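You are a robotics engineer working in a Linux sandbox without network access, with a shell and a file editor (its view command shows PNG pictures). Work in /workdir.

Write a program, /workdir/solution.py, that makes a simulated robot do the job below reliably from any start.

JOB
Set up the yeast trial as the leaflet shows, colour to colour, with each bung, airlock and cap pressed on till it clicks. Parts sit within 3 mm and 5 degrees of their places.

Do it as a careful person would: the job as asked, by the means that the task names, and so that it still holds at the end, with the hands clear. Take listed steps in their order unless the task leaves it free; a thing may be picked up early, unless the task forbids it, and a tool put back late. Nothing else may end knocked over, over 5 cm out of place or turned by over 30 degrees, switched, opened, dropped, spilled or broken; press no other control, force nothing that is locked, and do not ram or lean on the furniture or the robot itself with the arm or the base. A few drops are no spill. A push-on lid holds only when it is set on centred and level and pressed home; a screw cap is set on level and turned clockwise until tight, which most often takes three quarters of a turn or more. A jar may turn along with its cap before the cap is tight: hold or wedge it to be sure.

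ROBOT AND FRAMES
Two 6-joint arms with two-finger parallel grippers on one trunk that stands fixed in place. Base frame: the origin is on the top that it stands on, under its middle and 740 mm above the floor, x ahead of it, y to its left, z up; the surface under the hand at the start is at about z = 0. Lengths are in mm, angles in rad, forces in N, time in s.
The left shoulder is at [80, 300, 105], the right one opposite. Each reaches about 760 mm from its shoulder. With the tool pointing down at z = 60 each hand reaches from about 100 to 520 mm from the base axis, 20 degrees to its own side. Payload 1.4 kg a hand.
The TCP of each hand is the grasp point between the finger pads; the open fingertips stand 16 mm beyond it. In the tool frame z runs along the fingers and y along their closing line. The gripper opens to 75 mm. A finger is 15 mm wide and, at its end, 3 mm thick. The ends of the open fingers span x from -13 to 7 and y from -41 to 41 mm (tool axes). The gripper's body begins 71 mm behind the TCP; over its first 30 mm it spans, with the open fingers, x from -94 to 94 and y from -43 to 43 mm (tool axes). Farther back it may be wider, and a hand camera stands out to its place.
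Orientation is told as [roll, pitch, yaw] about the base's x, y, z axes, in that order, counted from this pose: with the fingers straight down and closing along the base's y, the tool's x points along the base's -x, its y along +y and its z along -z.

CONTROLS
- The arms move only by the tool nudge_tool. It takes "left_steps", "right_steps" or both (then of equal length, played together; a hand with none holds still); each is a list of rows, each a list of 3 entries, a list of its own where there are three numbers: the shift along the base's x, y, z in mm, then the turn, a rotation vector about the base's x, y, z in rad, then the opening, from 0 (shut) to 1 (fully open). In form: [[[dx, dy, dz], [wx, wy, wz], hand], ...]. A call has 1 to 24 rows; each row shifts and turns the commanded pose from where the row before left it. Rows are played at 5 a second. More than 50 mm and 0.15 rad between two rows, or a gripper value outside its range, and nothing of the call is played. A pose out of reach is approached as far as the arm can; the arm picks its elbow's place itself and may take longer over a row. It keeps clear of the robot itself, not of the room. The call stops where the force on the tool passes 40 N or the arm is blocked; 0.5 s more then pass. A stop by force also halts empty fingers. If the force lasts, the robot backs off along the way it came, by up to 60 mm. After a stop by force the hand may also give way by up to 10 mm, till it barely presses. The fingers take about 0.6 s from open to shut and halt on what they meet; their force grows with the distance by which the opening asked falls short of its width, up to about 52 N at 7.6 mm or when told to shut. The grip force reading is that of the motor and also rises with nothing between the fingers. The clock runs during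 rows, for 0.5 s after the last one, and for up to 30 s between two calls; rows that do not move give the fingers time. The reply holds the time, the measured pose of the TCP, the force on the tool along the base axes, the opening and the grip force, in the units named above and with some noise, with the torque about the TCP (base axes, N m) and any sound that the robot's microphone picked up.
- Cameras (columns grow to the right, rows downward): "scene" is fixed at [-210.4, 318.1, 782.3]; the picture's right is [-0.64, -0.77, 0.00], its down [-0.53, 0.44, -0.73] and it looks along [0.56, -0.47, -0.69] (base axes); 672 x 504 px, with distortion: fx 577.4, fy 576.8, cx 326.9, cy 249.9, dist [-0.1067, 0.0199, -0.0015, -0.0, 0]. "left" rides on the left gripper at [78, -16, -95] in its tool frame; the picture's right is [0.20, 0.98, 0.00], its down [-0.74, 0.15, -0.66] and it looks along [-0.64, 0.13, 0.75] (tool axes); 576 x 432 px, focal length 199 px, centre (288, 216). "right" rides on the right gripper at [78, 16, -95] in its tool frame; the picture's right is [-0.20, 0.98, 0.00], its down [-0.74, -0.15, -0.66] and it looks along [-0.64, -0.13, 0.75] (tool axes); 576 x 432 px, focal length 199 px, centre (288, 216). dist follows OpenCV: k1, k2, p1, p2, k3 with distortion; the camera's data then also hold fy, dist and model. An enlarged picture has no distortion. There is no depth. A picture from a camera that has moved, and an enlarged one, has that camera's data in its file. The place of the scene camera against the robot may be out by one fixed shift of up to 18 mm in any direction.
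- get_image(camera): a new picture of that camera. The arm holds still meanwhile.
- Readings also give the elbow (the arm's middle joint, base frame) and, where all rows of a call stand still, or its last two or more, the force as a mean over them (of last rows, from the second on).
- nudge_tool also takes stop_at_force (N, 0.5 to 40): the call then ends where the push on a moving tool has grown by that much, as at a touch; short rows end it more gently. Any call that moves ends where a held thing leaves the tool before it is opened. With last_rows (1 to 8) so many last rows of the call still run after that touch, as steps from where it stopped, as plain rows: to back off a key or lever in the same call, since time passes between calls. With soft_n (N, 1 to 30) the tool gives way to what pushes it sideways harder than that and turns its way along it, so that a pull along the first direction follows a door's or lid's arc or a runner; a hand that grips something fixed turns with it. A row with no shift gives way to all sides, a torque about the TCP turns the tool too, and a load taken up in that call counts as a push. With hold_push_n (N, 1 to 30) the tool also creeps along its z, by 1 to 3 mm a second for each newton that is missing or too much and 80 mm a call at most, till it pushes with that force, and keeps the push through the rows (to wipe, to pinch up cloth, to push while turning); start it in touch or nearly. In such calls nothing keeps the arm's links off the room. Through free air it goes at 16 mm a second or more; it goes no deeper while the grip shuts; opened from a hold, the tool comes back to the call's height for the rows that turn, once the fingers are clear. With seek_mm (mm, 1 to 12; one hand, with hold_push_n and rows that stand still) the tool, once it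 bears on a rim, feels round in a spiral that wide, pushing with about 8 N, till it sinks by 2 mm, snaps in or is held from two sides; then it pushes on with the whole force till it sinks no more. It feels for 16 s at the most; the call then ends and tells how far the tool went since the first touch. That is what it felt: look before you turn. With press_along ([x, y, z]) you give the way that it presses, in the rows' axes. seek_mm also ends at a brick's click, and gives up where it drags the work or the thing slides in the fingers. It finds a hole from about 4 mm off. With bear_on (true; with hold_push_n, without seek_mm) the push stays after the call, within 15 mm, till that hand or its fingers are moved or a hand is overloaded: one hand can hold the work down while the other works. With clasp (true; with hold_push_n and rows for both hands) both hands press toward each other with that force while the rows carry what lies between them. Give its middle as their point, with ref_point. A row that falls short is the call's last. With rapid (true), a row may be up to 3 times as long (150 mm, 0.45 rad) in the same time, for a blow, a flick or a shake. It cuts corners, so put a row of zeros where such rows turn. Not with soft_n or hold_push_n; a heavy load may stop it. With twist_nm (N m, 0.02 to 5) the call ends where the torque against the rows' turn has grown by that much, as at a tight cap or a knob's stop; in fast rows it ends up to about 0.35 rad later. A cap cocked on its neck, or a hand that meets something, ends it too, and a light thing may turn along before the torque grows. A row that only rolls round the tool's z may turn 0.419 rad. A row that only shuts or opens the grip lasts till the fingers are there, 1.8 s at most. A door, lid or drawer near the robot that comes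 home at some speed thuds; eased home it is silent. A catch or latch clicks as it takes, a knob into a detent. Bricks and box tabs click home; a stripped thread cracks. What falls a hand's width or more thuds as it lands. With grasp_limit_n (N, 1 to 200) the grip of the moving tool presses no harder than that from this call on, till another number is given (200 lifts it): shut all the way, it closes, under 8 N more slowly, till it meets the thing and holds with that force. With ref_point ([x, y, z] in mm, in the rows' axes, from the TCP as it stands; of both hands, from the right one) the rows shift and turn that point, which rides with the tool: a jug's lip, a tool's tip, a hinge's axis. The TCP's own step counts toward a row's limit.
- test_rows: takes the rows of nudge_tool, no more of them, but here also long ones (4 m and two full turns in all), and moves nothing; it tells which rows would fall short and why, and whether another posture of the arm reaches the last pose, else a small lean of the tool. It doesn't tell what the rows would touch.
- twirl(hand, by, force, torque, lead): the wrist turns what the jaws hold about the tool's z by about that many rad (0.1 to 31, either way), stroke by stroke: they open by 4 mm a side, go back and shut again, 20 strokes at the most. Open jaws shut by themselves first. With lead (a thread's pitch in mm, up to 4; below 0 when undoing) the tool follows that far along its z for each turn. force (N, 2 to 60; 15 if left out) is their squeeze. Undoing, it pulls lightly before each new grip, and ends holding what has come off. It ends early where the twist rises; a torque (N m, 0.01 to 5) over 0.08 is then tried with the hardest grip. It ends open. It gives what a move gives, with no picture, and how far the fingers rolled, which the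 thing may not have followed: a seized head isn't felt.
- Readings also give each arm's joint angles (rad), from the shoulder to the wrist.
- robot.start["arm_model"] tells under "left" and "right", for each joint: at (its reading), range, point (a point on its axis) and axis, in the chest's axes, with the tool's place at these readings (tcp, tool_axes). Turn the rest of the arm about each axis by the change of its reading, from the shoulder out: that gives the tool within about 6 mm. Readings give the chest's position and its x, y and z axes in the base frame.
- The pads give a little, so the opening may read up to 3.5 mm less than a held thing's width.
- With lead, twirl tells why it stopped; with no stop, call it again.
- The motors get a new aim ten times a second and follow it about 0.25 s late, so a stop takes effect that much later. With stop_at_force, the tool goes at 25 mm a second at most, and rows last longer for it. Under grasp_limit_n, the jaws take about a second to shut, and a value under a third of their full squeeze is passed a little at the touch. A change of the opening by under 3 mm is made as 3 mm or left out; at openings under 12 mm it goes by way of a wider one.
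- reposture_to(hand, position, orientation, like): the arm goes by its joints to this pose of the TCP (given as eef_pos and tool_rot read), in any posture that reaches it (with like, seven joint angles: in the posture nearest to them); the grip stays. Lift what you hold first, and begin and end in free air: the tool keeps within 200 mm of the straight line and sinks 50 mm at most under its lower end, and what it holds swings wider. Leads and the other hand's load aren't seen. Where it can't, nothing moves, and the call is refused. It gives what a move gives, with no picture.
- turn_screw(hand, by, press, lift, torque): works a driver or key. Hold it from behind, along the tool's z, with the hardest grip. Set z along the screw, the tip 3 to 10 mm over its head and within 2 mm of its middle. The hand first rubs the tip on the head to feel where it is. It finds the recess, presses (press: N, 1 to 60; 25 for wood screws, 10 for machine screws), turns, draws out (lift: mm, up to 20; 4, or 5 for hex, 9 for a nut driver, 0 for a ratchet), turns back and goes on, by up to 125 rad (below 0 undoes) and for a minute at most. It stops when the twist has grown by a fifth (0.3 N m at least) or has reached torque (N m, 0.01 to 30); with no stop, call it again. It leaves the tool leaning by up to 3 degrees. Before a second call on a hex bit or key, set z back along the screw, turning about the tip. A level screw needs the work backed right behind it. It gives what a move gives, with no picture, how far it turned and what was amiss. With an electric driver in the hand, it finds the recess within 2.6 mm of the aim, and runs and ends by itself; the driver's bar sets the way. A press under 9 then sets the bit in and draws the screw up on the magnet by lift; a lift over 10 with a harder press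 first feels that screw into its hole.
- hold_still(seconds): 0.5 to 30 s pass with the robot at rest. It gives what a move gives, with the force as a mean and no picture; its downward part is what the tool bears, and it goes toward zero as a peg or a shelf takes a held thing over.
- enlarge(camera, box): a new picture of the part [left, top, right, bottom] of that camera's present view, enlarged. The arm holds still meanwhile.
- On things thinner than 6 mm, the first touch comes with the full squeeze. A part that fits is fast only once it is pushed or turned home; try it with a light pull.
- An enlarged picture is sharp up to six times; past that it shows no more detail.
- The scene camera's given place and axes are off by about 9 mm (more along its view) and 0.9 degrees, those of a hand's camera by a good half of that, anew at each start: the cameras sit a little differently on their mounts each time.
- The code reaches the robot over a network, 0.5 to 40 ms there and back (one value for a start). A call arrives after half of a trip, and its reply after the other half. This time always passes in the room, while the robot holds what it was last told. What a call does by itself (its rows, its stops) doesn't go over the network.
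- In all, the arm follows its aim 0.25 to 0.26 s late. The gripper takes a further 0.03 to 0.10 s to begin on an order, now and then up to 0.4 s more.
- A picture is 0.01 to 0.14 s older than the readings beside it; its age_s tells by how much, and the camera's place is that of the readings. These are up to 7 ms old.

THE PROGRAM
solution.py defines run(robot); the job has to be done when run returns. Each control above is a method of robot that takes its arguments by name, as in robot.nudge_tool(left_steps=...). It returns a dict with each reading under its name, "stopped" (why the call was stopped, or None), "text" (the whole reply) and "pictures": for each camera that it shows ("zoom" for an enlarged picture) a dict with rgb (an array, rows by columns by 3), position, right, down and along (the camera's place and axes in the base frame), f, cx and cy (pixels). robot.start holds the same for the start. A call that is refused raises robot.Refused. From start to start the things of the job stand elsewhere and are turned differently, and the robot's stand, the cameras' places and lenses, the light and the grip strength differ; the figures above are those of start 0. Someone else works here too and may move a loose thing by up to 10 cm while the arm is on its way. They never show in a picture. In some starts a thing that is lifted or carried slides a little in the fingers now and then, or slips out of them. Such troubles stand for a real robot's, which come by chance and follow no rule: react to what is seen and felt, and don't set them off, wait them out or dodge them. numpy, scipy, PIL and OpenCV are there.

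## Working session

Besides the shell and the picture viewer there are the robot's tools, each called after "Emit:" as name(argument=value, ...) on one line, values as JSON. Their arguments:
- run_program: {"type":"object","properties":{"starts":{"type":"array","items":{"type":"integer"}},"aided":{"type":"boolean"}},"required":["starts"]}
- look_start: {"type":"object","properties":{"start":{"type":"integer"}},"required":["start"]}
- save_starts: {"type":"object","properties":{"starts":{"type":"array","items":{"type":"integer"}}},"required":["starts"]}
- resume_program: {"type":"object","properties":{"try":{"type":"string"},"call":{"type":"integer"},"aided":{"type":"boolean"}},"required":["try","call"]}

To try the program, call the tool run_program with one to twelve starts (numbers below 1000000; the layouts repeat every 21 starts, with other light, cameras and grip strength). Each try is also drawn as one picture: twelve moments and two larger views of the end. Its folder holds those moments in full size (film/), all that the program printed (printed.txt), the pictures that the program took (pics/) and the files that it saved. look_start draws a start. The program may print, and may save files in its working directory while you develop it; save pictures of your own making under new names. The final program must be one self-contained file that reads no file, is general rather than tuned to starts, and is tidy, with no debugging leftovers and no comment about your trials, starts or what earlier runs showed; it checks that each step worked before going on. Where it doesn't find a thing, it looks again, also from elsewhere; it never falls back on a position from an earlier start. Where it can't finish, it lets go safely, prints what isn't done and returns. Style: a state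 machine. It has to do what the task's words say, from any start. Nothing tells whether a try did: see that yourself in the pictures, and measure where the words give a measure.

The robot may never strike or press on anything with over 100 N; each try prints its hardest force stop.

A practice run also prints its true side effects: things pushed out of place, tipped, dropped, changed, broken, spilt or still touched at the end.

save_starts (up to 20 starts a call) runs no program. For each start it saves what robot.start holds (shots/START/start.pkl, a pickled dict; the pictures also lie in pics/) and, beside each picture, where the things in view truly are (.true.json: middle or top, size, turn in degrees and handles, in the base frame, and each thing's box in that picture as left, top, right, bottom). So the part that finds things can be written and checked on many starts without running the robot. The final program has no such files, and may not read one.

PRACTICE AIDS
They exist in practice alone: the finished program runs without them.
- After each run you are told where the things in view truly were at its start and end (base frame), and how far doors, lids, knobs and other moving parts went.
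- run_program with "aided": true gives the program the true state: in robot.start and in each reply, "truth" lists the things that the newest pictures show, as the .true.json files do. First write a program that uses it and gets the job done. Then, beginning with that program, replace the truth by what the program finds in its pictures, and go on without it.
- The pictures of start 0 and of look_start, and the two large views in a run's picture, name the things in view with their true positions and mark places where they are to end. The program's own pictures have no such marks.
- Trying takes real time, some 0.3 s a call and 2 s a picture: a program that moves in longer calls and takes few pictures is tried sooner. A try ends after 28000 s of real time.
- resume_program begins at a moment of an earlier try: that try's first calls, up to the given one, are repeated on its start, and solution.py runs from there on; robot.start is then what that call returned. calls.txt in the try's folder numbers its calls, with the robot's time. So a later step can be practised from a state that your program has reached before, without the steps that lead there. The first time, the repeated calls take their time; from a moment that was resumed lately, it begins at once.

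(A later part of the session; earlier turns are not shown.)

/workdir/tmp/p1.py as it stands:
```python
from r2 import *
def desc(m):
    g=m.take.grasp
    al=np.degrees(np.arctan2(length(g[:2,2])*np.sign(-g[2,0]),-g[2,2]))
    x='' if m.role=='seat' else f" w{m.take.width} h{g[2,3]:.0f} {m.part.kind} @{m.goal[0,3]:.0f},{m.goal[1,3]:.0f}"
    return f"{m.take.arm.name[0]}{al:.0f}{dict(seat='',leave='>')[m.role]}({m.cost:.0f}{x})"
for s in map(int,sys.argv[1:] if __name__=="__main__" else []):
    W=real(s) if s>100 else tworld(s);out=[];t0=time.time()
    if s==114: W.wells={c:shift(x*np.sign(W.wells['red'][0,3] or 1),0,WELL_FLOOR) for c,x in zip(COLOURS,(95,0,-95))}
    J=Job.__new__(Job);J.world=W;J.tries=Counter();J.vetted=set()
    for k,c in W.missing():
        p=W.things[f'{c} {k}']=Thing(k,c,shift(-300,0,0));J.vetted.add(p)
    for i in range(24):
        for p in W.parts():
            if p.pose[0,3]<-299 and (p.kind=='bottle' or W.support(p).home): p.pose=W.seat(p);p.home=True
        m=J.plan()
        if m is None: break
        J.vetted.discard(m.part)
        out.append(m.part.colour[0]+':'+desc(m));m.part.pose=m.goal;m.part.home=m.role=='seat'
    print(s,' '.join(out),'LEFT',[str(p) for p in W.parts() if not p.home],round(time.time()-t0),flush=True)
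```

Emit:
run_program(starts=[5250,5259,5261,5263,5265,5267,5268,5270,5251,5253,5257,5264], aided=false)

```text
start 5250: the program ran to its end; ended at 1063 s after 877 calls; force stops 0; side effects: none; picture: runs/049_start5250/film.png
truly, at the start (base frame, mm): red trial bottle middle [459.0, -103.0, 64.0], turned -155.0 degrees; yellow trial bottle middle [185.0, -106.0, 64.0], turned 137.0 degrees; blue trial bottle middle [488.0, 103.0, 64.0], turned 128.0 degrees; red bung middle [247.0, 100.0, 14.0], turned 168.0 degrees; red airlock middle [212.0, -272.0, 17.0], turned -2.0 degrees; red dust cap middle [480.0, -287.0, 8.0], turned -167.0 degrees; yellow bung middle [656.0, 113.0, 14.0], turned -74.0 degrees; yellow airlock middle [251.0, -398.0, 17.0], turned -98.0 degrees; yellow dust cap middle [516.0, -564.0, 8.0], turned 90.0 degrees; blue bung middle [485.0, 15.0, 14.0], turned -36.0 degrees; blue airlock middle [125.0, -527.0, 17.0], turned -154.0 degrees; airlock stand middle [450.0, -490.0, 14.0], turned -90.0 degrees; leaflet middle [657.0, -184.0, 133.0], turned -84.0 degrees
truly, at the end (base frame, mm): red trial bottle middle [370.0, -104.0, 72.0], turned 180.0 degrees; yellow trial bottle middle [371.0, -199.0, 72.0], turned 89.0 degrees; blue trial bottle middle [371.0, -294.0, 72.0], turned 94.0 degrees; red bung middle [370.0, -104.0, 136.0], turned 90.0 degrees; red airlock middle [370.0, -104.0, 170.0], turned 89.0 degrees; red dust cap middle [370.0, -104.0, 211.0], turned 144.0 degrees; yellow bung middle [370.0, -200.0, 137.0], turned -165.0 degrees; yellow airlock middle [372.0, -201.0, 171.0], turned 149.0 degrees; yellow dust cap middle [375.0, -202.0, 212.0], turned 119.0 degrees; blue bung middle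 [371.0, -294.0, 136.0], turned -86.0 degrees; blue airlock middle [371.0, -294.0, 170.0], turned -126.0 degrees; blue dust cap middle [371.0, -294.0, 211.0], turned 109.0 degrees; airlock stand middle [450.0, -490.0, 14.0], turned -90.0 degrees
APPROACH: the red airlock is not where it was
The yeast trial is set up.

start 5259: the program ran to its end; ended at 1181 s after 940 calls; force stops 0; side effects: none; picture: runs/049_start5259/film.png
truly, at the start (base frame, mm): red trial bottle middle [381.0, -60.0, 64.0], turned 131.0 degrees; yellow trial bottle middle [182.0, 54.0, 64.0], turned 79.0 degrees; blue trial bottle middle [286.0, 25.0, 64.0], turned -83.0 degrees; red bung middle [312.0, 190.0, 14.0], turned 150.0 degrees; red airlock middle [469.0, -102.0, 17.0], turned 123.0 degrees; red dust cap middle [366.0, -349.0, 8.0], turned 132.0 degrees; yellow bung middle [62.0, 93.0, 14.0], turned 122.0 degrees; yellow airlock middle [282.0, -446.0, 17.0], turned 62.0 degrees; yellow dust cap middle [270.0, -269.0, 8.0], turned 25.0 degrees; blue bung middle [225.0, -174.0, 14.0], turned 109.0 degrees; blue airlock middle [442.0, -161.0, 17.0], turned -24.0 degrees; airlock stand middle [594.0, -311.0, 14.0], turned -45.0 degrees; leaflet middle [550.0, 27.0, 133.0], turned -48.0 degrees
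truly, at the end (base frame, mm): red trial bottle middle [264.0, -95.0, 72.0], turned 142.0 degrees; yellow trial bottle middle [331.0, -163.0, 72.0], turned 26.0 degrees; blue trial bottle middle [399.0, -228.0, 72.0], turned 175.0 degrees; red bung middle [264.0, -95.0, 136.0], turned 52.0 degrees; red airlock middle [264.0, -95.0, 170.0], turned -173.0 degrees; red dust cap middle [263.0, -95.0, 211.0], turned 114.0 degrees; yellow bung middle [331.0, -163.0, 136.0], turned 116.0 degrees; yellow airlock middle [331.0, -163.0, 170.0], turned -116.0 degrees; yellow dust cap middle [331.0, -163.0, 211.0], turned -21.0 degrees; blue bung middle [399.0, -228.0, 136.0], turned -5.0 degrees; blue airlock middle [399.0, -228.0, 170.0], turned -126.0 degrees; blue dust cap middle [399.0, -229.0, 211.0], turned -72.0 degrees
APPROACH: the yellow bung is not where it was
The yeast trial is set up.

start 5261: the program ran to its end; ended at 1169 s after 924 calls; force stops 0; side effects: none; picture: runs/049_start5261/film.png
truly, at the start (base frame, mm): red trial bottle middle [411.0, 103.0, 64.0], turned -49.0 degrees; yellow trial bottle middle [214.0, -253.0, 64.0], turned -119.0 degrees; blue trial bottle middle [276.0, 204.0, 64.0], turned 60.0 degrees; red bung middle [136.0, 6.0, 14.0], turned -28.0 degrees; red airlock middle [491.0, -28.0, 17.0], turned 167.0 degrees; red dust cap middle [285.0, -198.0, 8.0], turned 100.0 degrees; yellow bung middle [388.0, -290.0, 14.0], turned -139.0 degrees; yellow airlock middle [563.0, -135.0, 17.0], turned 111.0 degrees; yellow dust cap middle [607.0, -67.0, 8.0], turned -158.0 degrees; blue bung middle [194.0, 138.0, 14.0], turned 139.0 degrees; blue airlock middle [757.0, -342.0, 17.0], turned -155.0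 degrees; blue dust cap middle [605.0, -311.0, 8.0], turned 84.0 degrees; airlock stand middle [665.0, -240.0, 14.0], turned -45.0 degrees; leaflet middle [618.0, 123.0, 133.0], turned -45.0 degrees
truly, at the end (base frame, mm): red trial bottle middle [336.0, -24.0, 72.0], turned -129.0 degrees; yellow trial bottle middle [403.0, -91.0, 72.0], turned -84.0 degrees; blue trial bottle middle [471.0, -158.0, 72.0], turned -48.0 degrees; red bung middle [336.0, -24.0, 136.0], turned -129.0 degrees; red airlock middle [336.0, -23.0, 170.0], turned -175.0 degrees; red dust cap middle [336.0, -23.0, 211.0], turned 49.0 degrees; yellow bung middle [403.0, -91.0, 136.0], turned -174.0 degrees; yellow airlock middle [403.0, -91.0, 170.0], turned -56.0 degrees; yellow dust cap middle [403.0, -91.0, 211.0], turned -149.0 degrees; blue bung middle [471.0, -158.0, 136.0], turned 42.0 degrees; blue airlock middle [471.0, -158.0, 170.0], turned -132.0 degrees; blue dust cap middle [471.0, -158.0, 211.0], turned 104.0 degrees
GRIP: the right arm cannot reach there
The yeast trial is set up.

start 5263: the program ran to its end; ended at 1046 s after 854 calls; force stops 0; side effects: none; picture: runs/049_start5263/film.png
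truly, at the start (base frame, mm): red trial bottle middle [274.0, 360.0, 64.0], turned 97.0 degrees; yellow trial bottle middle [60.0, 112.0, 64.0], turned -94.0 degrees; blue trial bottle middle [366.0, 48.0, 64.0], turned 70.0 degrees; red bung middle [192.0, -11.0, 14.0], turned -117.0 degrees; red airlock middle [738.0, -345.0, 17.0], turned 165.0 degrees; red dust cap middle [615.0, -350.0, 8.0], turned -160.0 degrees; yellow bung middle [331.0, -168.0, 14.0], turned 4.0 degrees; yellow airlock middle [453.0, -354.0, 17.0], turned 179.0 degrees; yellow dust cap middle [389.0, -283.0, 8.0], turned -166.0 degrees; blue bung middle [376.0, 253.0, 14.0], turned -95.0 degrees; blue airlock middle [493.0, -54.0, 17.0], turned 131.0 degrees; blue dust cap middle [258.0, -263.0, 8.0], turned 22.0 degrees; airlock stand middle [665.0, -240.0, 14.0], turned -45.0 degrees; leaflet middle [650.0, 28.0, 133.0], turned -53.0 degrees
truly, at the end (base frame, mm): red trial bottle middle [336.0, -23.0, 72.0], turned 3.0 degrees; yellow trial bottle middle [403.0, -90.0, 72.0], turned -155.0 degrees; blue trial bottle middle [469.0, -160.0, 72.0], turned 75.0 degrees; red bung middle [336.0, -22.0, 136.0], turned -177.0 degrees; red airlock middle [336.0, -22.0, 170.0], turned 117.0 degrees; red dust cap middle [335.0, -22.0, 211.0], turned -111.0 degrees; yellow bung middle [403.0, -90.0, 136.0], turned -65.0 degrees; yellow airlock middle [403.0, -89.0, 170.0], turned -107.0 degrees; yellow dust cap middle [402.0, -89.0, 211.0], turned -98.0 degrees; blue bung middle [469.0, -160.0, 136.0], turned 165.0 degrees; blue airlock middle [469.0, -160.0, 170.0], turned -29.0 degrees; blue dust cap middle [469.0, -160.0, 211.0], turned 97.0 degrees
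APPROACH: the blue airlock is not where it was
The yeast trial is set up.

start 5265: the program ran to its end; ended at 1028 s after 866 calls; force stops 0; side effects: none; picture: runs/049_start5265/film.png
truly, at the start (base frame, mm): red trial bottle middle [382.0, 121.0, 64.0], turned 53.0 degrees; yellow trial bottle middle [499.0, 16.0, 64.0], turned -35.0 degrees; blue trial bottle middle [90.0, 95.0, 64.0], turned -171.0 degrees; red bung middle [485.0, -84.0, 14.0], turned 169.0 degrees; red airlock middle [286.0, -535.0, 17.0], turned -96.0 degrees; red dust cap middle [522.0, -316.0, 8.0], turned -24.0 degrees; yellow bung middle [250.0, 108.0, 14.0], turned -163.0 degrees; yellow airlock middle [315.0, -423.0, 17.0], turned 96.0 degrees; yellow dust cap middle [170.0, -329.0, 8.0], turned -2.0 degrees; blue bung middle [241.0, 3.0, 14.0], turned -45.0 degrees; blue airlock middle [522.0, -439.0, 17.0], turned 101.0 degrees; blue dust cap middle [510.0, -230.0, 8.0], turned 176.0 degrees; airlock stand middle [450.0, -490.0, 14.0], turned -90.0 degrees
truly, at the end (base frame, mm): red trial bottle middle [369.0, -104.0, 72.0], turned 21.0 degrees; yellow trial bottle middle [369.0, -200.0, 72.0], turned -119.0 degrees; blue trial bottle middle [372.0, -293.0, 72.0], turned 105.0 degrees; red bung middle [369.0, -104.0, 136.0], turned -159.0 degrees; red airlock middle [368.0, -104.0, 170.0], turned 165.0 degrees; red dust cap middle [368.0, -104.0, 211.0], turned -20.0 degrees; yellow bung middle [369.0, -200.0, 136.0], turned 61.0 degrees; yellow airlock middle [369.0, -200.0, 170.0], turned 165.0 degrees; yellow dust cap middle [369.0, -200.0, 211.0], turned -61.0 degrees; blue bung middle [372.0, -293.0, 136.0], turned -165.0 degrees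; blue airlock middle [372.0, -293.0, 170.0], turned -150.0 degrees; blue dust cap middle [372.0, -293.0, 211.0], turned 140.0 degrees; airlock stand middle [450.0, -490.0, 14.0], turned -90.0 degrees
CARRY: the red airlock cannot be put there the way it is held
The yeast trial is set up.

start 5267: the program ran to its end; ended at 902 s after 745 calls; force stops 0; side effects: none; picture: runs/049_start5267/film.png
truly, at the start (base frame, mm): red trial bottle middle [131.0, -61.0, 64.0], turned 109.0 degrees; yellow trial bottle middle [579.0, 97.0, 64.0], turned 177.0 degrees; blue trial bottle middle [368.0, 166.0, 64.0], turned -6.0 degrees; red bung middle [232.0, 38.0, 14.0], turned 144.0 degrees; red dust cap middle [383.0, -652.0, 8.0], turned -35.0 degrees; yellow bung middle [367.0, 36.0, 14.0], turned -126.0 degrees; yellow airlock middle [253.0, -433.0, 17.0], turned -41.0 degrees; yellow dust cap middle [153.0, -538.0, 8.0], turned -28.0 degrees; blue bung middle [79.0, 133.0, 14.0], turned 152.0 degrees; blue airlock middle [435.0, -264.0, 17.0], turned 62.0 degrees; blue dust cap middle [197.0, -175.0, 8.0], turned -37.0 degrees; airlock stand middle [400.0, -490.0, 14.0], turned -90.0 degrees; leaflet middle [629.0, -173.0, 133.0], turned -89.0 degrees
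truly, at the end (base frame, mm): red trial bottle middle [319.0, -103.0, 72.0], turned 76.0 degrees; yellow trial bottle middle [319.0, -201.0, 72.0], turned 171.0 degrees; blue trial bottle middle [319.0, -294.0, 72.0], turned -104.0 degrees; red bung middle [319.0, -103.0, 136.0], turned 76.0 degrees; red airlock middle [318.0, -103.0, 170.0], turned 179.0 degrees; red dust cap middle [318.0, -103.0, 211.0], turned 38.0 degrees; yellow bung middle [319.0, -201.0, 136.0], turned 171.0 degrees; yellow airlock middle [319.0, -201.0, 170.0], turned 150.0 degrees; yellow dust cap middle [319.0, -201.0, 211.0], turned -11.0 degrees; blue bung middle [319.0, -294.0, 136.0], turned -14.0 degrees; blue airlock middle [319.0, -294.0, 170.0], turned -135.0 degrees; blue dust cap middle [319.0, -294.0, 211.0], turned -10.0 degrees; airlock stand middle [400.0, -490.0, 14.0], turned -90.0 degrees
The yeast trial is set up.

start 5268: the program ran to its end; ended at 999 s after 823 calls; force stops 0; side effects: none; picture: runs/049_start5268/film.png
truly, at the start (base frame, mm): red trial bottle middle [127.0, -14.0, 64.0], turned -71.0 degrees; yellow trial bottle middle [476.0, -152.0, 64.0], turned 176.0 degrees; blue trial bottle middle [143.0, -203.0, 64.0], turned 121.0 degrees; red bung middle [213.0, 74.0, 14.0], turned 80.0 degrees; red airlock middle [345.0, -417.0, 17.0], turned -128.0 degrees; red dust cap middle [156.0, -597.0, 8.0], turned -176.0 degrees; yellow bung middle [226.0, -192.0, 14.0], turned 17.0 degrees; yellow airlock middle [375.0, -283.0, 40.0], turned 16.0 degrees; yellow dust cap middle [238.0, -600.0, 8.0], turned 96.0 degrees; blue bung middle [594.0, -4.0, 14.0], turned 172.0 degrees; blue airlock middle [401.0, -637.0,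 17.0], turned -16.0 degrees; blue dust cap middle [258.0, -342.0, 8.0], turned -62.0 degrees; leaflet middle [623.0, -280.0, 133.0], turned -90.0 degrees; airlock stand middle [450.0, -490.0, 14.0], turned -90.0 degrees
truly, at the end (base frame, mm): red trial bottle middle [369.0, -105.0, 72.0], turned -101.0 degrees; yellow trial bottle middle [369.0, -199.0, 72.0], turned -177.0 degrees; blue trial bottle middle [369.0, -294.0, 72.0], turned 161.0 degrees; red bung middle [369.0, -105.0, 136.0], turned -11.0 degrees; red airlock middle [369.0, -105.0, 170.0], turned 151.0 degrees; red dust cap middle [369.0, -104.0, 211.0], turned -130.0 degrees; yellow bung middle [369.0, -199.0, 136.0], turned 3.0 degrees; yellow airlock middle [369.0, -199.0, 170.0], turned 30.0 degrees; yellow dust cap middle [369.0, -199.0, 211.0], turned 120.0 degrees; blue bung middle [369.0, -294.0, 136.0], turned 71.0 degrees; blue airlock middle [369.0, -295.0, 170.0], turned -125.0 degrees; blue dust cap middle [369.0, -295.0, 211.0], turned -116.0 degrees
LIFT: the blue bung lies askew in the hand
RECOVER: the blue bung is not between the fingers
The yeast trial is set up.

start 5270: the program ran to its end; ended at 885 s after 725 calls; force stops 0; side effects: none; picture: runs/049_start5270/film.png
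truly, at the start (base frame, mm): yellow trial bottle middle [250.0, -8.0, 64.0], turned -110.0 degrees; blue trial bottle middle [478.0, 144.0, 64.0], turned -134.0 degrees; red bung middle [238.0, 344.0, 14.0], turned -70.0 degrees; red airlock middle [290.0, -248.0, 17.0], turned -78.0 degrees; red dust cap middle [521.0, -376.0, 8.0], turned -92.0 degrees; yellow bung middle [497.0, -106.0, 14.0], turned 65.0 degrees; yellow airlock middle [201.0, -302.0, 17.0], turned -29.0 degrees; yellow dust cap middle [200.0, -92.0, 8.0], turned 168.0 degrees; blue bung middle [251.0, 95.0, 14.0], turned -96.0 degrees; blue airlock middle [329.0, -380.0, 17.0], turned 46.0 degrees; blue dust cap middle [167.0, -469.0, 8.0], turned 17.0 degrees; airlock stand middle [450.0, -390.0, 14.0], turned -90.0 degrees; leaflet middle [660.0, -119.0, 133.0], turned -92.0 degrees
truly, at the end (base frame, mm): red trial bottle middle [370.0, -5.0, 72.0], turned 170.0 degrees; yellow trial bottle middle [369.0, -99.0, 72.0], turned 171.0 degrees; blue trial bottle middle [369.0, -194.0, 72.0], turned -173.0 degrees; red bung middle [370.0, -5.0, 136.0], turned -100.0 degrees; red airlock middle [370.0, -5.0, 170.0], turned 178.0 degrees; red dust cap middle [370.0, -5.0, 211.0], turned -50.0 degrees; yellow bung middle [369.0, -99.0, 136.0], turned -9.0 degrees; yellow airlock middle [369.0, -99.0, 170.0], turned 139.0 degrees; yellow dust cap middle [369.0, -99.0, 211.0], turned 83.0 degrees; blue bung middle [369.0, -194.0, 136.0], turned -173.0 degrees; blue airlock middle [369.0, -194.0, 170.0], turned 162.0 degrees; blue dust cap middle [369.0, -193.0, 211.0], turned 30.0 degrees
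The yeast trial is set up.

start 5251: the program ran to its end; ended at 976 s after 850 calls; force stops 0; side effects: none; picture: runs/049_start5251/film.png
truly, at the start (base frame, mm): red trial bottle middle [516.0, 386.0, 64.0], turned -146.0 degrees; yellow trial bottle middle [497.0, 33.0, 64.0], turned -107.0 degrees; blue trial bottle middle [170.0, 42.0, 64.0], turned 61.0 degrees; red bung middle [423.0, 197.0, 14.0], turned -18.0 degrees; red airlock middle [379.0, -209.0, 17.0], turned -94.0 degrees; red dust cap middle [217.0, -69.0, 8.0], turned 32.0 degrees; yellow bung middle [320.0, 320.0, 14.0], turned 117.0 degrees; yellow airlock middle [226.0, -321.0, 17.0], turned 173.0 degrees; yellow dust cap middle [492.0, -137.0, 8.0], turned -133.0 degrees; blue bung middle [241.0, 343.0, 14.0], turned 56.0 degrees; blue airlock middle [372.0, -285.0, 17.0], turned -60.0 degrees; airlock stand middle [450.0, -290.0, 14.0], turned -90.0 degrees; leaflet middle [650.0, -23.0, 133.0], turned -90.0 degrees
truly, at the end (base frame, mm): red trial bottle middle [372.0, 96.0, 72.0], turned 135.0 degrees; yellow trial bottle middle [369.0, -1.0, 72.0], turned 162.0 degrees; blue trial bottle middle [369.0, -94.0, 72.0], turned -8.0 degrees; red bung middle [372.0, 96.0, 136.0], turned -45.0 degrees; red airlock middle [372.0, 96.0, 170.0], turned 45.0 degrees; red dust cap middle [372.0, 96.0, 211.0], turned 43.0 degrees; yellow bung middle [369.0, -1.0, 136.0], turned -108.0 degrees; yellow airlock middle [369.0, -2.0, 170.0], turned 177.0 degrees; yellow dust cap middle [369.0, -2.0, 211.0], turned -123.0 degrees; blue bung middle [369.0, -94.0, 136.0], turned -8.0 degrees; blue airlock middle [369.0, -94.0, 170.0], turned 129.0 degrees;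 blue dust cap middle [369.0, -94.0, 211.0], turned -37.0 degrees
APPROACH: the blue cap is not where it was
The yeast trial is set up.

start 5253: the program ran to its end; ended at 914 s after 750 calls; force stops 0; side effects: none; picture: runs/049_start5253/film.png
truly, at the start (base frame, mm): red trial bottle middle [417.0, 229.0, 64.0], turned 53.0 degrees; yellow trial bottle middle [455.0, 90.0, 64.0], turned -70.0 degrees; blue trial bottle middle [488.0, -45.0, 64.0], turned -136.0 degrees; red bung middle [379.0, 82.0, 14.0], turned -85.0 degrees; red airlock middle [326.0, -544.0, 17.0], turned -5.0 degrees; red dust cap middle [320.0, -609.0, 8.0], turned -32.0 degrees; yellow bung middle [279.0, 16.0, 14.0], turned 68.0 degrees; yellow airlock middle [239.0, -278.0, 17.0], turned -39.0 degrees; yellow dust cap middle [263.0, -128.0, 8.0], turned 2.0 degrees; blue bung middle [267.0, 104.0, 14.0], turned 108.0 degrees; blue airlock middle [457.0, -283.0, 17.0], turned 110.0 degrees; blue dust cap middle [501.0, -165.0, 8.0], turned -131.0 degrees; airlock stand middle [450.0, -490.0, 14.0], turned -90.0 degrees; leaflet middle [658.0, -305.0, 133.0], turned -87.0 degrees
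truly, at the end (base frame, mm): red trial bottle middle [370.0, -104.0, 72.0], turned -62.0 degrees; yellow trial bottle middle [371.0, -198.0, 72.0], turned -101.0 degrees; blue trial bottle middle [372.0, -293.0, 72.0], turned -170.0 degrees; red bung middle [370.0, -104.0, 136.0], turned -152.0 degrees; red airlock middle [370.0, -104.0, 170.0], turned -157.0 degrees; red dust cap middle [370.0, -104.0, 211.0], turned 33.0 degrees; yellow bung middle [371.0, -198.0, 136.0], turned -11.0 degrees; yellow airlock middle [371.0, -198.0, 170.0], turned 169.0 degrees; yellow dust cap middle [371.0, -198.0, 211.0], turned 43.0 degrees; blue bung middle [372.0, -293.0, 136.0], turned 10.0 degrees; blue airlock middle [372.0, -293.0, 170.0], turned -130.0 degrees; blue dust cap middle [372.0, -293.0, 211.0], turned 170.0 degrees
The yeast trial is set up.

start 5257: the program ran to its end; ended at 950 s after 791 calls; force stops 0; side effects: none; picture: runs/049_start5257/film.png
truly, at the start (base frame, mm): red trial bottle middle [283.0, 92.0, 64.0], turned -55.0 degrees; yellow trial bottle middle [577.0, 169.0, 64.0], turned -106.0 degrees; blue trial bottle middle [478.0, -13.0, 64.0], turned -9.0 degrees; red bung middle [583.0, 81.0, 14.0], turned -158.0 degrees; red airlock middle [224.0, -328.0, 17.0], turned -113.0 degrees; red dust cap middle [498.0, -630.0, 8.0], turned 2.0 degrees; yellow bung middle [255.0, -175.0, 14.0], turned 75.0 degrees; yellow airlock middle [161.0, -453.0, 17.0], turned -104.0 degrees; yellow dust cap middle [269.0, -365.0, 8.0], turned 69.0 degrees; blue bung middle [422.0, 110.0, 14.0], turned 40.0 degrees; blue airlock middle [360.0, -480.0, 17.0], turned -128.0 degrees; blue dust cap middle [534.0, -504.0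, 8.0], turned 139.0 degrees; airlock stand middle [450.0, -490.0, 14.0], turned -90.0 degrees; leaflet middle [671.0, -238.0, 133.0], turned -89.0 degrees
truly, at the end (base frame, mm): red trial bottle middle [369.0, -104.0, 72.0], turned -132.0 degrees; yellow trial bottle middle [371.0, -200.0, 72.0], turned 143.0 degrees; red bung middle [369.0, -104.0, 136.0], turned 138.0 degrees; red airlock middle [368.0, -104.0, 170.0], turned 175.0 degrees; red dust cap middle [368.0, -104.0, 211.0], turned 71.0 degrees; yellow bung middle [371.0, -200.0, 136.0], turned -37.0 degrees; yellow airlock middle [371.0, -200.0, 170.0], turned 177.0 degrees; yellow dust cap middle [371.0, -200.0, 211.0], turned 27.0 degrees; blue bung middle [371.0, -294.0, 136.0], turned -83.0 degrees; blue airlock middle [371.0, -294.0, 170.0], turned 121.0 degrees; blue dust cap middle [371.0, -294.0, 211.0], turned 168.0 degrees; airlock stand middle [450.0, -490.0, 14.0], turned -90.0 degrees
APPROACH: the blue airlock is not where it was
The yeast trial is set up.

start 5264: the program ran to its end; ended at 1114 s after 893 calls; force stops 0; side effects: none; picture: runs/049_start5264/film.png
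truly, at the start (base frame, mm): red trial bottle middle [296.0, -161.0, 64.0], turned 119.0 degrees; yellow trial bottle middle [655.0, 77.0, 64.0], turned 174.0 degrees; blue trial bottle middle [534.0, 64.0, 64.0], turned 16.0 degrees; red bung middle [249.0, 87.0, 14.0], turned -175.0 degrees; red airlock middle [517.0, -496.0, 17.0], turned 91.0 degrees; red dust cap middle [383.0, -691.0, 8.0], turned -47.0 degrees; yellow bung middle [368.0, 51.0, 14.0], turned -174.0 degrees; yellow airlock middle [203.0, -571.0, 17.0], turned 147.0 degrees; yellow dust cap middle [111.0, -434.0, 8.0], turned -124.0 degrees; blue bung middle [391.0, 172.0, 14.0], turned 131.0 degrees; blue airlock middle [228.0, -286.0, 17.0], turned 118.0 degrees; blue dust cap middle [492.0, -248.0, 8.0], turned 13.0 degrees; airlock stand middle [450.0, -490.0, 14.0], turned -90.0 degrees; leaflet middle [657.0, -204.0, 133.0], turned -85.0 degrees
truly, at the end (base frame, mm): red trial bottle middle [369.0, -106.0, 72.0], turned 79.0 degrees; yellow trial bottle middle [369.0, -199.0, 72.0], turned -170.0 degrees; blue trial bottle middle [369.0, -296.0, 72.0], turned -52.0 degrees; red bung middle [369.0, -106.0, 136.0], turned 79.0 degrees; red dust cap middle [369.0, -106.0, 211.0], turned 32.0 degrees; yellow bung middle [369.0, -199.0, 136.0], turned 100.0 degrees; blue bung middle [369.0, -296.0, 136.0], turned 38.0 degrees; blue airlock middle [369.0, -296.0, 170.0], turned 13.0 degrees; blue dust cap middle [369.0, -296.0, 211.0], turned -48.0 degrees; airlock stand middle [450.0, -490.0, 14.0], turned -90.0 degrees
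CARRY: the right arm was stopped on its way
The yeast trial is set up.
```

View /workdir/runs/049_start5264/film.png

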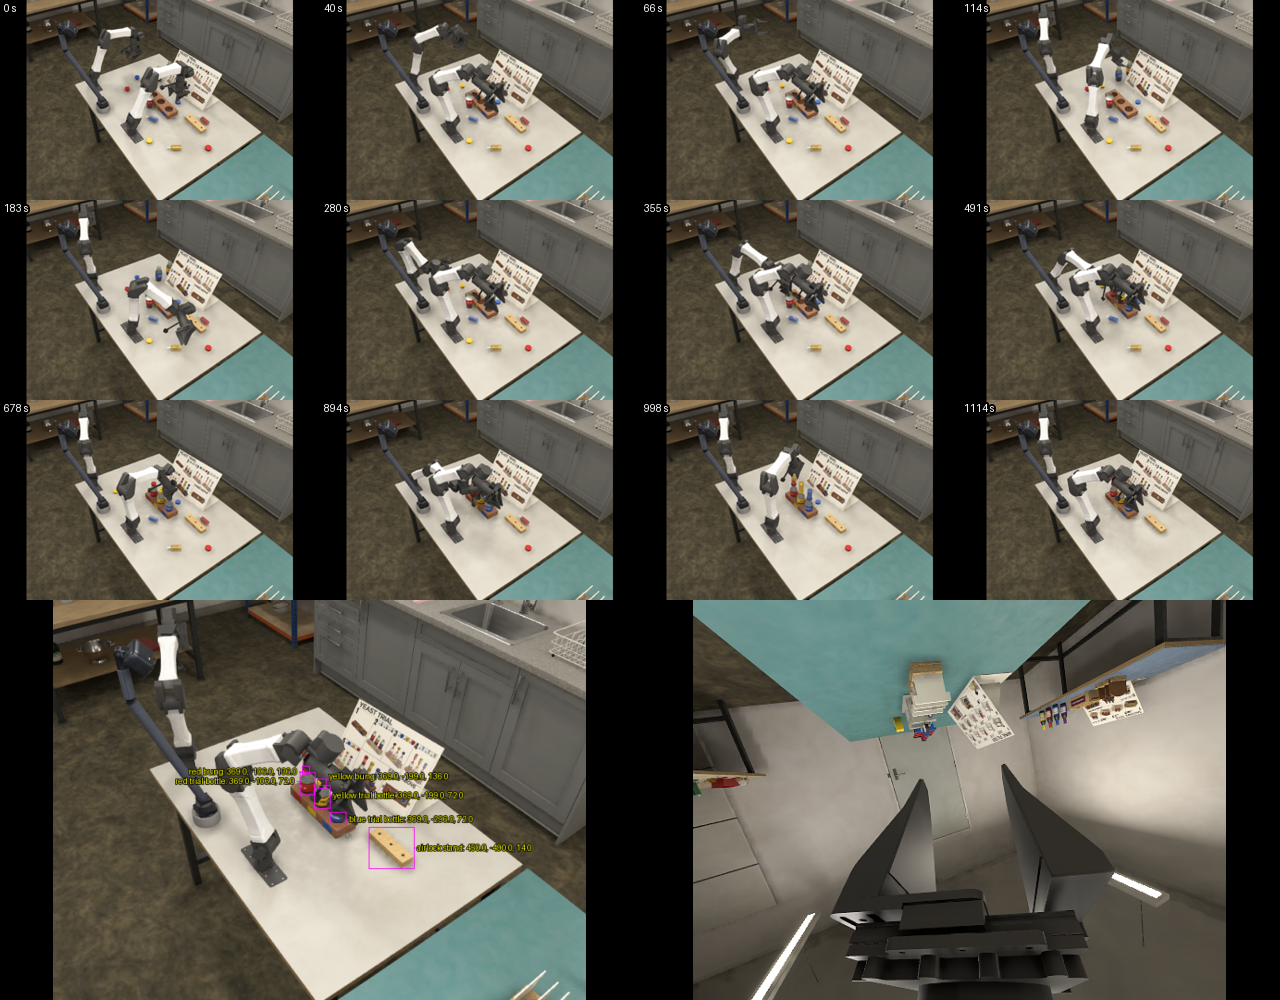

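```bash
cd /workdir; head -c 600 runs/049_start5250/calls.txt; echo; grep -n -i "heard\|snap\|click" runs/049_start5250/calls.txt | head; ls runs/049_start5250/film runs/049_start5250/pics | head -30; cat zm; cat tmp/replay.py
```

```text
1 0.1 s test_rows
2 3.0 s nudge_tool
3 3.0 s test_rows
4 6.0 s nudge_tool
5 6.0 s test_rows
6 8.9 s nudge_tool
7 9.2 s test_rows
8 12.2 s nudge_tool
9 12.2 s get_image
10 12.2 s test_rows
11 16.0 s nudge_tool
12 16.0 s get_image
13 16.1 s test_rows
14 21.4 s nudge_tool
15 21.4 s test_rows
16 23.4 s nudge_tool
17 23.4 s get_image
18 23.6 s test_rows
19 26.5 s nudge_tool
20 26.5 s get_image
21 26.6 s test_rows
22 30.3 s nudge_tool
23 30.4 s get_image
24 30.4 s test_rows
25 32.7 s nudge_tool
26 32.8 s get_image
27 32.8 s test_rows
28 38.1 s nudge_tool
29 38.1 s test_rows
30 41.3 s nudge_tool
31 4
runs/049_start5250/film:
00_0s.png
01_27s.png
02_64s.png
03_95s.png
04_159s.png
05_211s.png
06_328s.png
07_431s.png
08_595s.png
09_736s.png
10_962s.png
11_1063s.png

runs/049_start5250/pics:
000_left.json
000_left.png
000_right.json
000_right.png
000_scene.json
000_scene.png
011_left.json
011_left.png
014_left.json
014_left.png
020_left.json
020_left.png
024_left.json
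024_left.png
027_left.json
#!/usr/bin/env python3
import sys,glob,cv2,numpy as np,re
d=sys.argv[1];a,b=map(int,sys.argv[2].split('-'));w=int(sys.argv[3]) if len(sys.argv)>3 else 240
fs=sorted((int(f.split('/')[-1].split('_')[0]),f) for f in glob.glob(f'/workdir/runs/{d}/pics/*.png'))
ims=[]
for n,f in fs:
    if a<=n<=b:
        im=cv2.resize(cv2.imread(f),(w,w*3//4),interpolation=cv2.INTER_AREA);cv2.putText(im,f.split('/')[-1][:-4],(2,12),0,.45,(0,255,255),1);ims.append(im)
k=1440//w
while len(ims)%k: ims.append(ims[0]*0)
cv2.imwrite('/workdir/tmp/mo.png',np.vstack([np.hstack(ims[i:i+k]) for i in range(0,len(ims),k)]))
# rebuild the survey of a final-build run from its pictures
from w import *
from p1 import desc
from PIL import Image
run,s=sys.argv[1:3]
st=pickle.load(open(f'shots/{s}/start.pkl','rb'))
class R: start=st
import lib
lib.log=lambda *a:print(*[str(x)[:150] for x in a])
rig=Rig(R());S=Survey(rig);W=rig.world
files=[f for f in sorted(glob.glob(f'runs/{run}/pics/*.json')) if not f.split('/')[-1].startswith('000') and f.endswith(('left.json','right.json'))]
for a in rig.arms: a.angles=a.rest.copy();a.reading=a.motor_pose(a.rest)
def add(fs):
    for f in fs:
        P=json.load(open(f));P['rgb']=np.array(Image.open(f[:-4]+'png').convert('RGB'));a=rig.arms['right' in f.split('/')[-1]]
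        a.reading=camera_pose(P)@inverse(a.mount);S.views.append(View(a,P,W.other(a)))
add(files[:24]);S.find(S.calibrate())
add(files[24:44]);S.find(S.calibrate())
W.wells=find_wells(W.things['cork rack'],S.views,W.things.values());W.doubt=0
for t in W.things.values(): print(t,ctr(t),t.pose[:3,2].round(2))
class J: world=W;rig=rig
save_state(J,f'runs/{run}/state.pkl')
```

```bash
cd /workdir && ./zm 049_start5264 770-900 200 && cp tmp/mo.png tmp/mo1.png && ./zm 049_start5250 380-640 160
```

```text
(no output)
```

View /workdir/tmp/mo1.png

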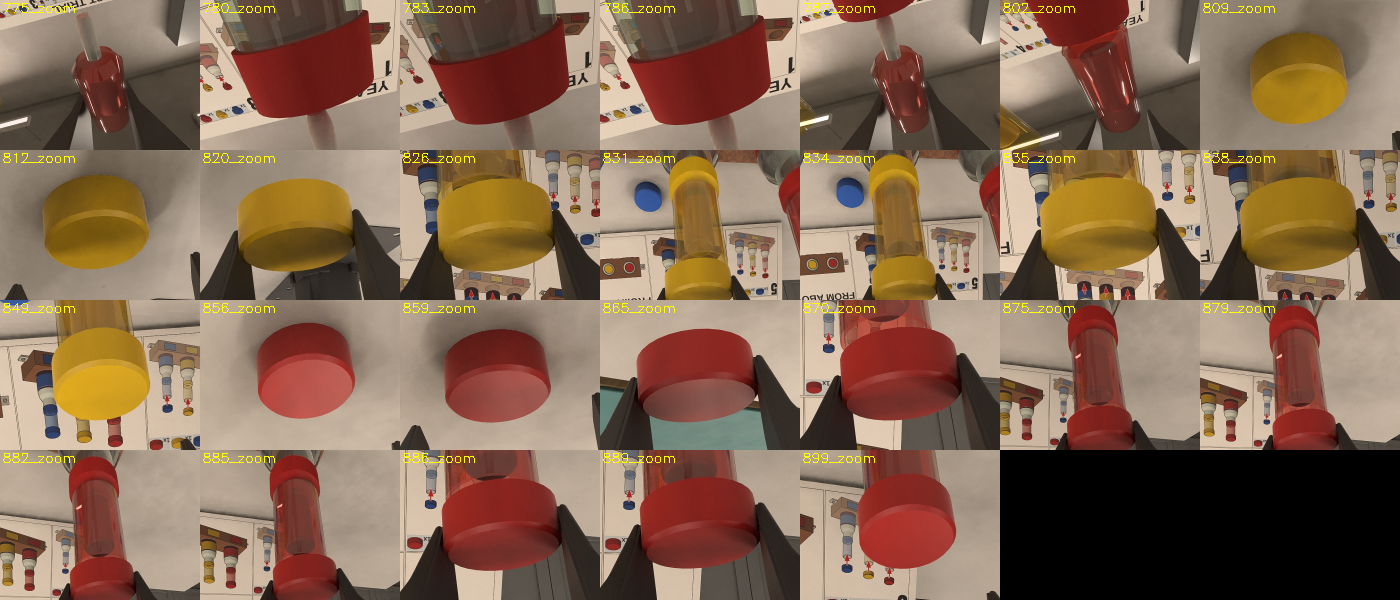

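View /workdir/tmp/mo.png

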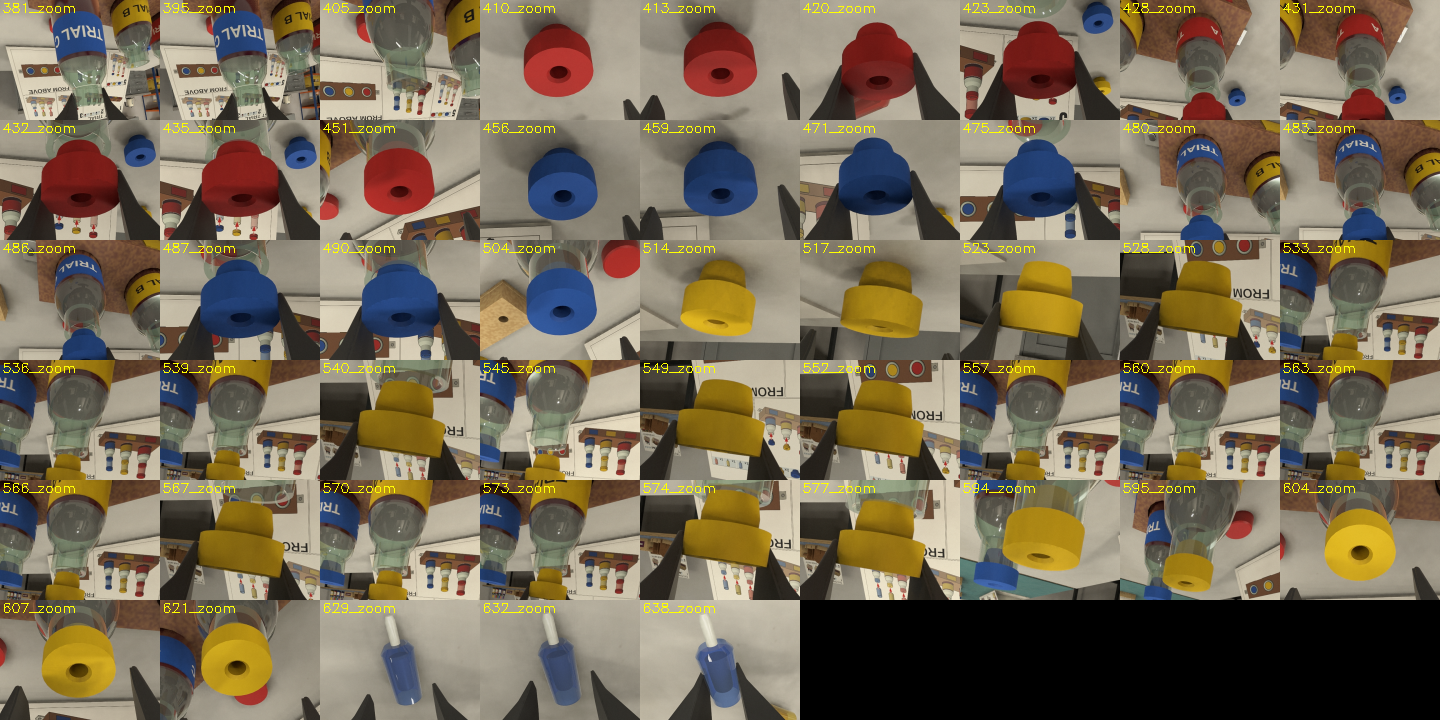

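```bash
cd /workdir && sed -n '560,625p' runs/049_start5250/calls.txt | awk '{printf "%s:%s:%s  ",$1,$2,substr($4,1,5)}'; echo; ./zm 049_start5250 640-890 160; cat > solution.py <<'EOF'
def run(robot):
    print(robot.start['text'][-300:])
    for cam in ('scene','left','right'):
        r=robot.get_image(camera=cam);T=r.get('truth')
        for t in (T['things'] if isinstance(T,dict) else T or []):
            if 'yellow' in t['name']: print(cam,t['name'],t['centre'],t['tilt'])
EOF
```

```text
560:719.6:nudge  561:719.6:enlar  562:720.2:test_  563:721.4:nudge  564:721.4:enlar  565:721.7:test_  566:723.3:nudge  567:725.0:nudge  568:726.2:nudge  569:726.3:test_  570:727.0:nudge  571:727.0:test_  572:730.4:nudge  573:730.4:test_  574:731.7:nudge  575:732.6:nudge  576:732.7:test_  577:734.2:nudge  578:734.2:enlar  579:736.3:test_  580:741.7:nudge  581:741.7:test_  582:743.0:nudge  583:743.0:test_  584:743.8:nudge  585:743.8:enlar  586:744.8:test_  587:746.0:nudge  588:746.0:enlar  589:747.1:test_  590:748.7:nudge  591:750.2:nudge  592:750.2:test_  593:751.8:nudge  594:751.8:enlar  595:753.6:test_  596:759.0:nudge  597:759.0:test_  598:763.1:nudge  599:763.2:enlar  600:763.7:test_  601:764.8:nudge  602:764.8:test_  603:767.4:nudge  604:767.4:enlar  605:767.6:test_  606:770.2:nudge  607:770.2:enlar  608:770.5:test_  609:773.0:nudge  610:773.1:enlar  611:773.4:enlar  612:774.0:test_  613:776.2:nudge  614:776.2:test_  615:777.5:nudge  616:778.2:nudge  617:778.3:test_  618:779.6:nudge  619:780.3:nudge  620:781.1:nudge  621:782.0:nudge  622:782.9:nudge  623:783.0:test_  624:784.5:nudge  625:784.5:enlar  
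```

View /workdir/tmp/mo.png

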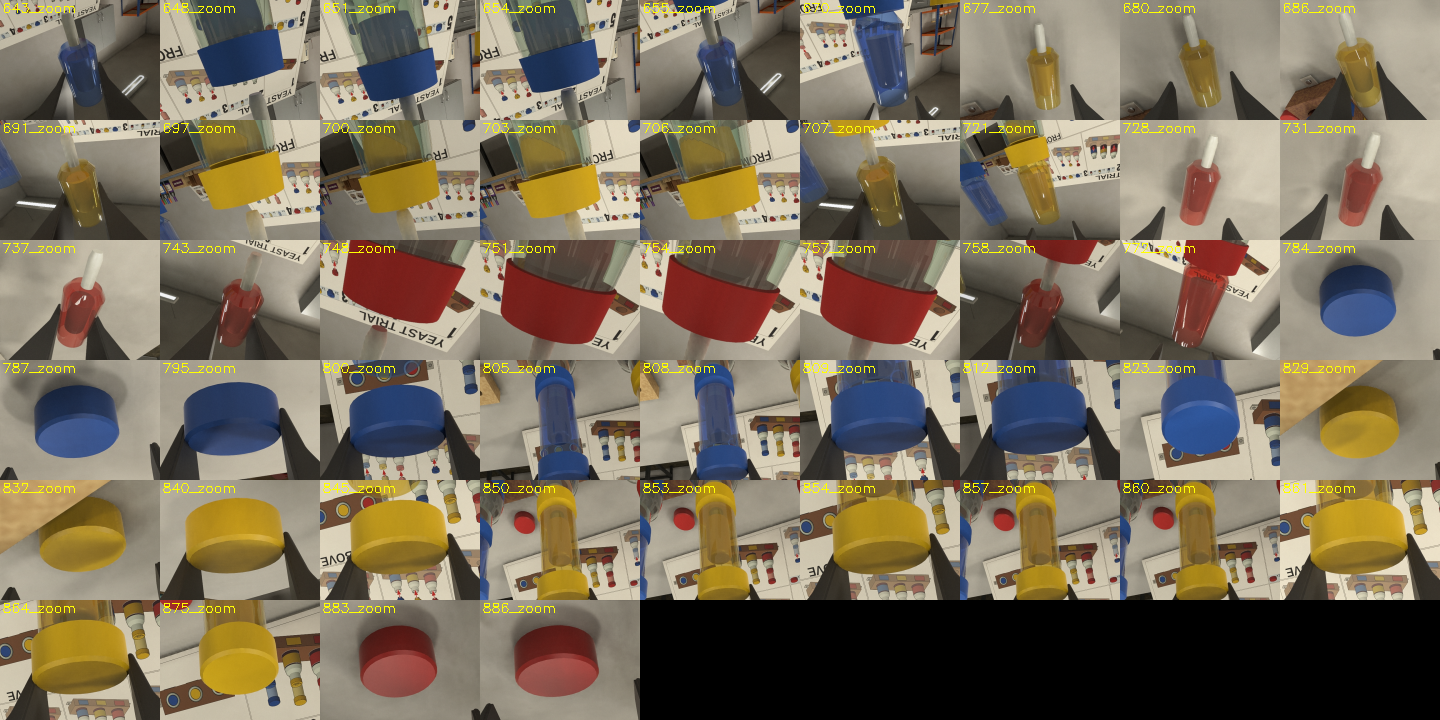

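Emit:
resume_program(try="049_start5250", call=578, aided=true)

```text
start 5250: the program ran to its end; ended at 734 s after 3 calls; force stops 0; side effects: none; picture: runs/050_start5250/film.png
truly, at the start (base frame, mm): red trial bottle middle [459.0, -103.0, 64.0], turned -155.0 degrees; yellow trial bottle middle [185.0, -106.0, 64.0], turned 137.0 degrees; blue trial bottle middle [488.0, 103.0, 64.0], turned 128.0 degrees; red bung middle [247.0, 100.0, 14.0], turned 168.0 degrees; red airlock middle [212.0, -272.0, 17.0], turned -2.0 degrees; red dust cap middle [480.0, -287.0, 8.0], turned -167.0 degrees; yellow bung middle [656.0, 113.0, 14.0], turned -74.0 degrees; yellow airlock middle [251.0, -398.0, 17.0], turned -98.0 degrees; yellow dust cap middle [516.0, -564.0, 8.0], turned 90.0 degrees; blue bung middle [485.0, 15.0, 14.0], turned -36.0 degrees; blue airlock middle [125.0, -527.0, 17.0], turned -154.0 degrees; airlock stand middle [450.0, -490.0, 14.0], turned -90.0 degrees; leaflet middle [657.0, -184.0, 133.0], turned -84.0 degrees
truly, at the end (base frame, mm): red trial bottle middle [370.0, -104.0, 72.0], turned 179.0 degrees; yellow trial bottle middle [371.0, -199.0, 72.0], turned 90.0 degrees; blue trial bottle middle [371.0, -294.0, 72.0], turned 94.0 degrees; red bung middle [370.0, -104.0, 136.0], turned 89.0 degrees; red airlock middle [336.0, 185.0, 17.0], turned 90.0 degrees; red dust cap middle [480.0, -287.0, 8.0], turned -167.0 degrees; yellow bung middle [369.0, -200.0, 137.0], turned -165.0 degrees; yellow airlock middle [249.0, -391.0, 17.0], turned 169.0 degrees; yellow dust cap middle [516.0, -564.0, 8.0], turned 90.0 degrees; blue bung middle [371.0, -294.0, 136.0], turned -86.0 degrees; blue airlock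 middle [125.0, -527.0, 17.0], turned -154.0 degrees; blue dust cap middle [337.0, 60.0, 8.0], turned -171.0 degrees; leaflet middle [657.0, -184.0, 133.0], turned -84.0 degrees; airlock stand middle [450.0, -490.0, 14.0], turned -90.0 degrees
5.33 times; it has an f, cx and cy of its own
scene yellow trial bottle [371.0, -199.0, 72.0] 0
scene yellow bung [369.0, -200.0, 137.0] 3
scene yellow airlock [249.0, -391.0, 17.0] 90
scene yellow dust cap [516.0, -564.0, 8.0] 0
left yellow trial bottle [371.0, -199.0, 72.0] 0
left yellow bung [369.0, -200.0, 137.0] 3
left yellow airlock [249.0, -391.0, 17.0] 90
left yellow dust cap [516.0, -564.0, 8.0] 0
right yellow trial bottle [371.0, -199.0, 72.0] 0
right yellow bung [369.0, -200.0, 137.0] 3
right yellow airlock [249.0, -391.0, 17.0] 90
right yellow dust cap [516.0, -564.0, 8.0] 0
```

```bash
cd /workdir && cat > solution.py <<'EOF'
def run(robot):
    print(robot.start['text'])
    r=robot.get_image(camera='scene');T=r.get('truth')
    for t in (T['things'] if isinstance(T,dict) else T or []):
        if 'yellow b' in t['name'] or 'yellow t' in t['name']: print(t)
EOF
grep -h -B6 -A4 "SOUND" runs/046_start3150/log.txt | grep -A10 "TWIST" | head -40 | cut -c1-200; grep -h "SOUND" runs/04*/log.txt | sed 's/^\[[^]]*\]//' | sort | uniq -c | sort -rn | head
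```

```text
[459 589s] TWIST red bung
[461 592s]    twist 14 off [ 1.7 -1.2  0.3] [ 0.1 -0.5  0.6] F [-4.   2.8 -1.6] w 36.3  
[463 594s]    twist 4 off [-1.1  0.7 -0.3] [-0.5 -0.2 -1.7] F [ 2.5 -0.9  0.5] w 36.3  
[463 594s] PRESS red bung
[464 595s]    push 7.5 off [ 0.6 -1.   6.5] [-0.5 -0.3  0.6] F [ 0.   0.8 12.6] w 36.3  
[465 595s]    push 15.0 off [-0.2 -1.   5.6] [-0.3  0.1  0.6] F [-1.2  3.3 18.8] w 36.3  
[466 595s] SOUND heard: snap
[466 596s]    push 22.5 off [-0.8 -0.3  2.6] [-0.2  0.6  0.6] F [-0.9  0.8 22.5] w 36.3  
[466 596s] RELEASE red bung
[470 600s] CHECK red bung
[471 600s]    measure red bung 0.98 1.0 0.92 [ 370.6 -103.5  134.8] lean 0.1 d [ 0.  -0.6 -1.5] 
--
[616 764s] TWIST yellow bung
[618 767s]    twist 14 off [-1.5 -1.3 -0.1] [-0.3  0.4  0.6] F [-2.2 -1.9  0. ] w 34.4  
[620 768s]    twist 4 off [ 1.1 -0.7 -0.1] [ 0.3  0.  -2. ] F [ 2.6 -0.4  2. ] w 34.4  
[620 768s] PRESS yellow bung
[621 769s]    push 7.5 off [-0.1  0.2  1.6] [-0.2 -0.6  0.9] F [ 1.5  0.4 11.1] w 34.4  
[622 769s] SOUND heard: snap
[622 770s]    push 15.0 off [ 1.1 -0.2  1.1] [-0.1 -0.7  1. ] F [-1.1 -1.9 14.8] w 34.4  
[622 770s] RELEASE yellow bung
[626 773s] CHECK yellow bung
[627 773s]    measure yellow bung 0.93 1.0 0.99 [ 371.3 -197.5  136.7] lean 0.9 d [-0.6 -0.2 -0. ] 
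--
    338  SOUND heard: snap
      1  SOUND heard: thud, thud
      1  SOUND heard: thud
```

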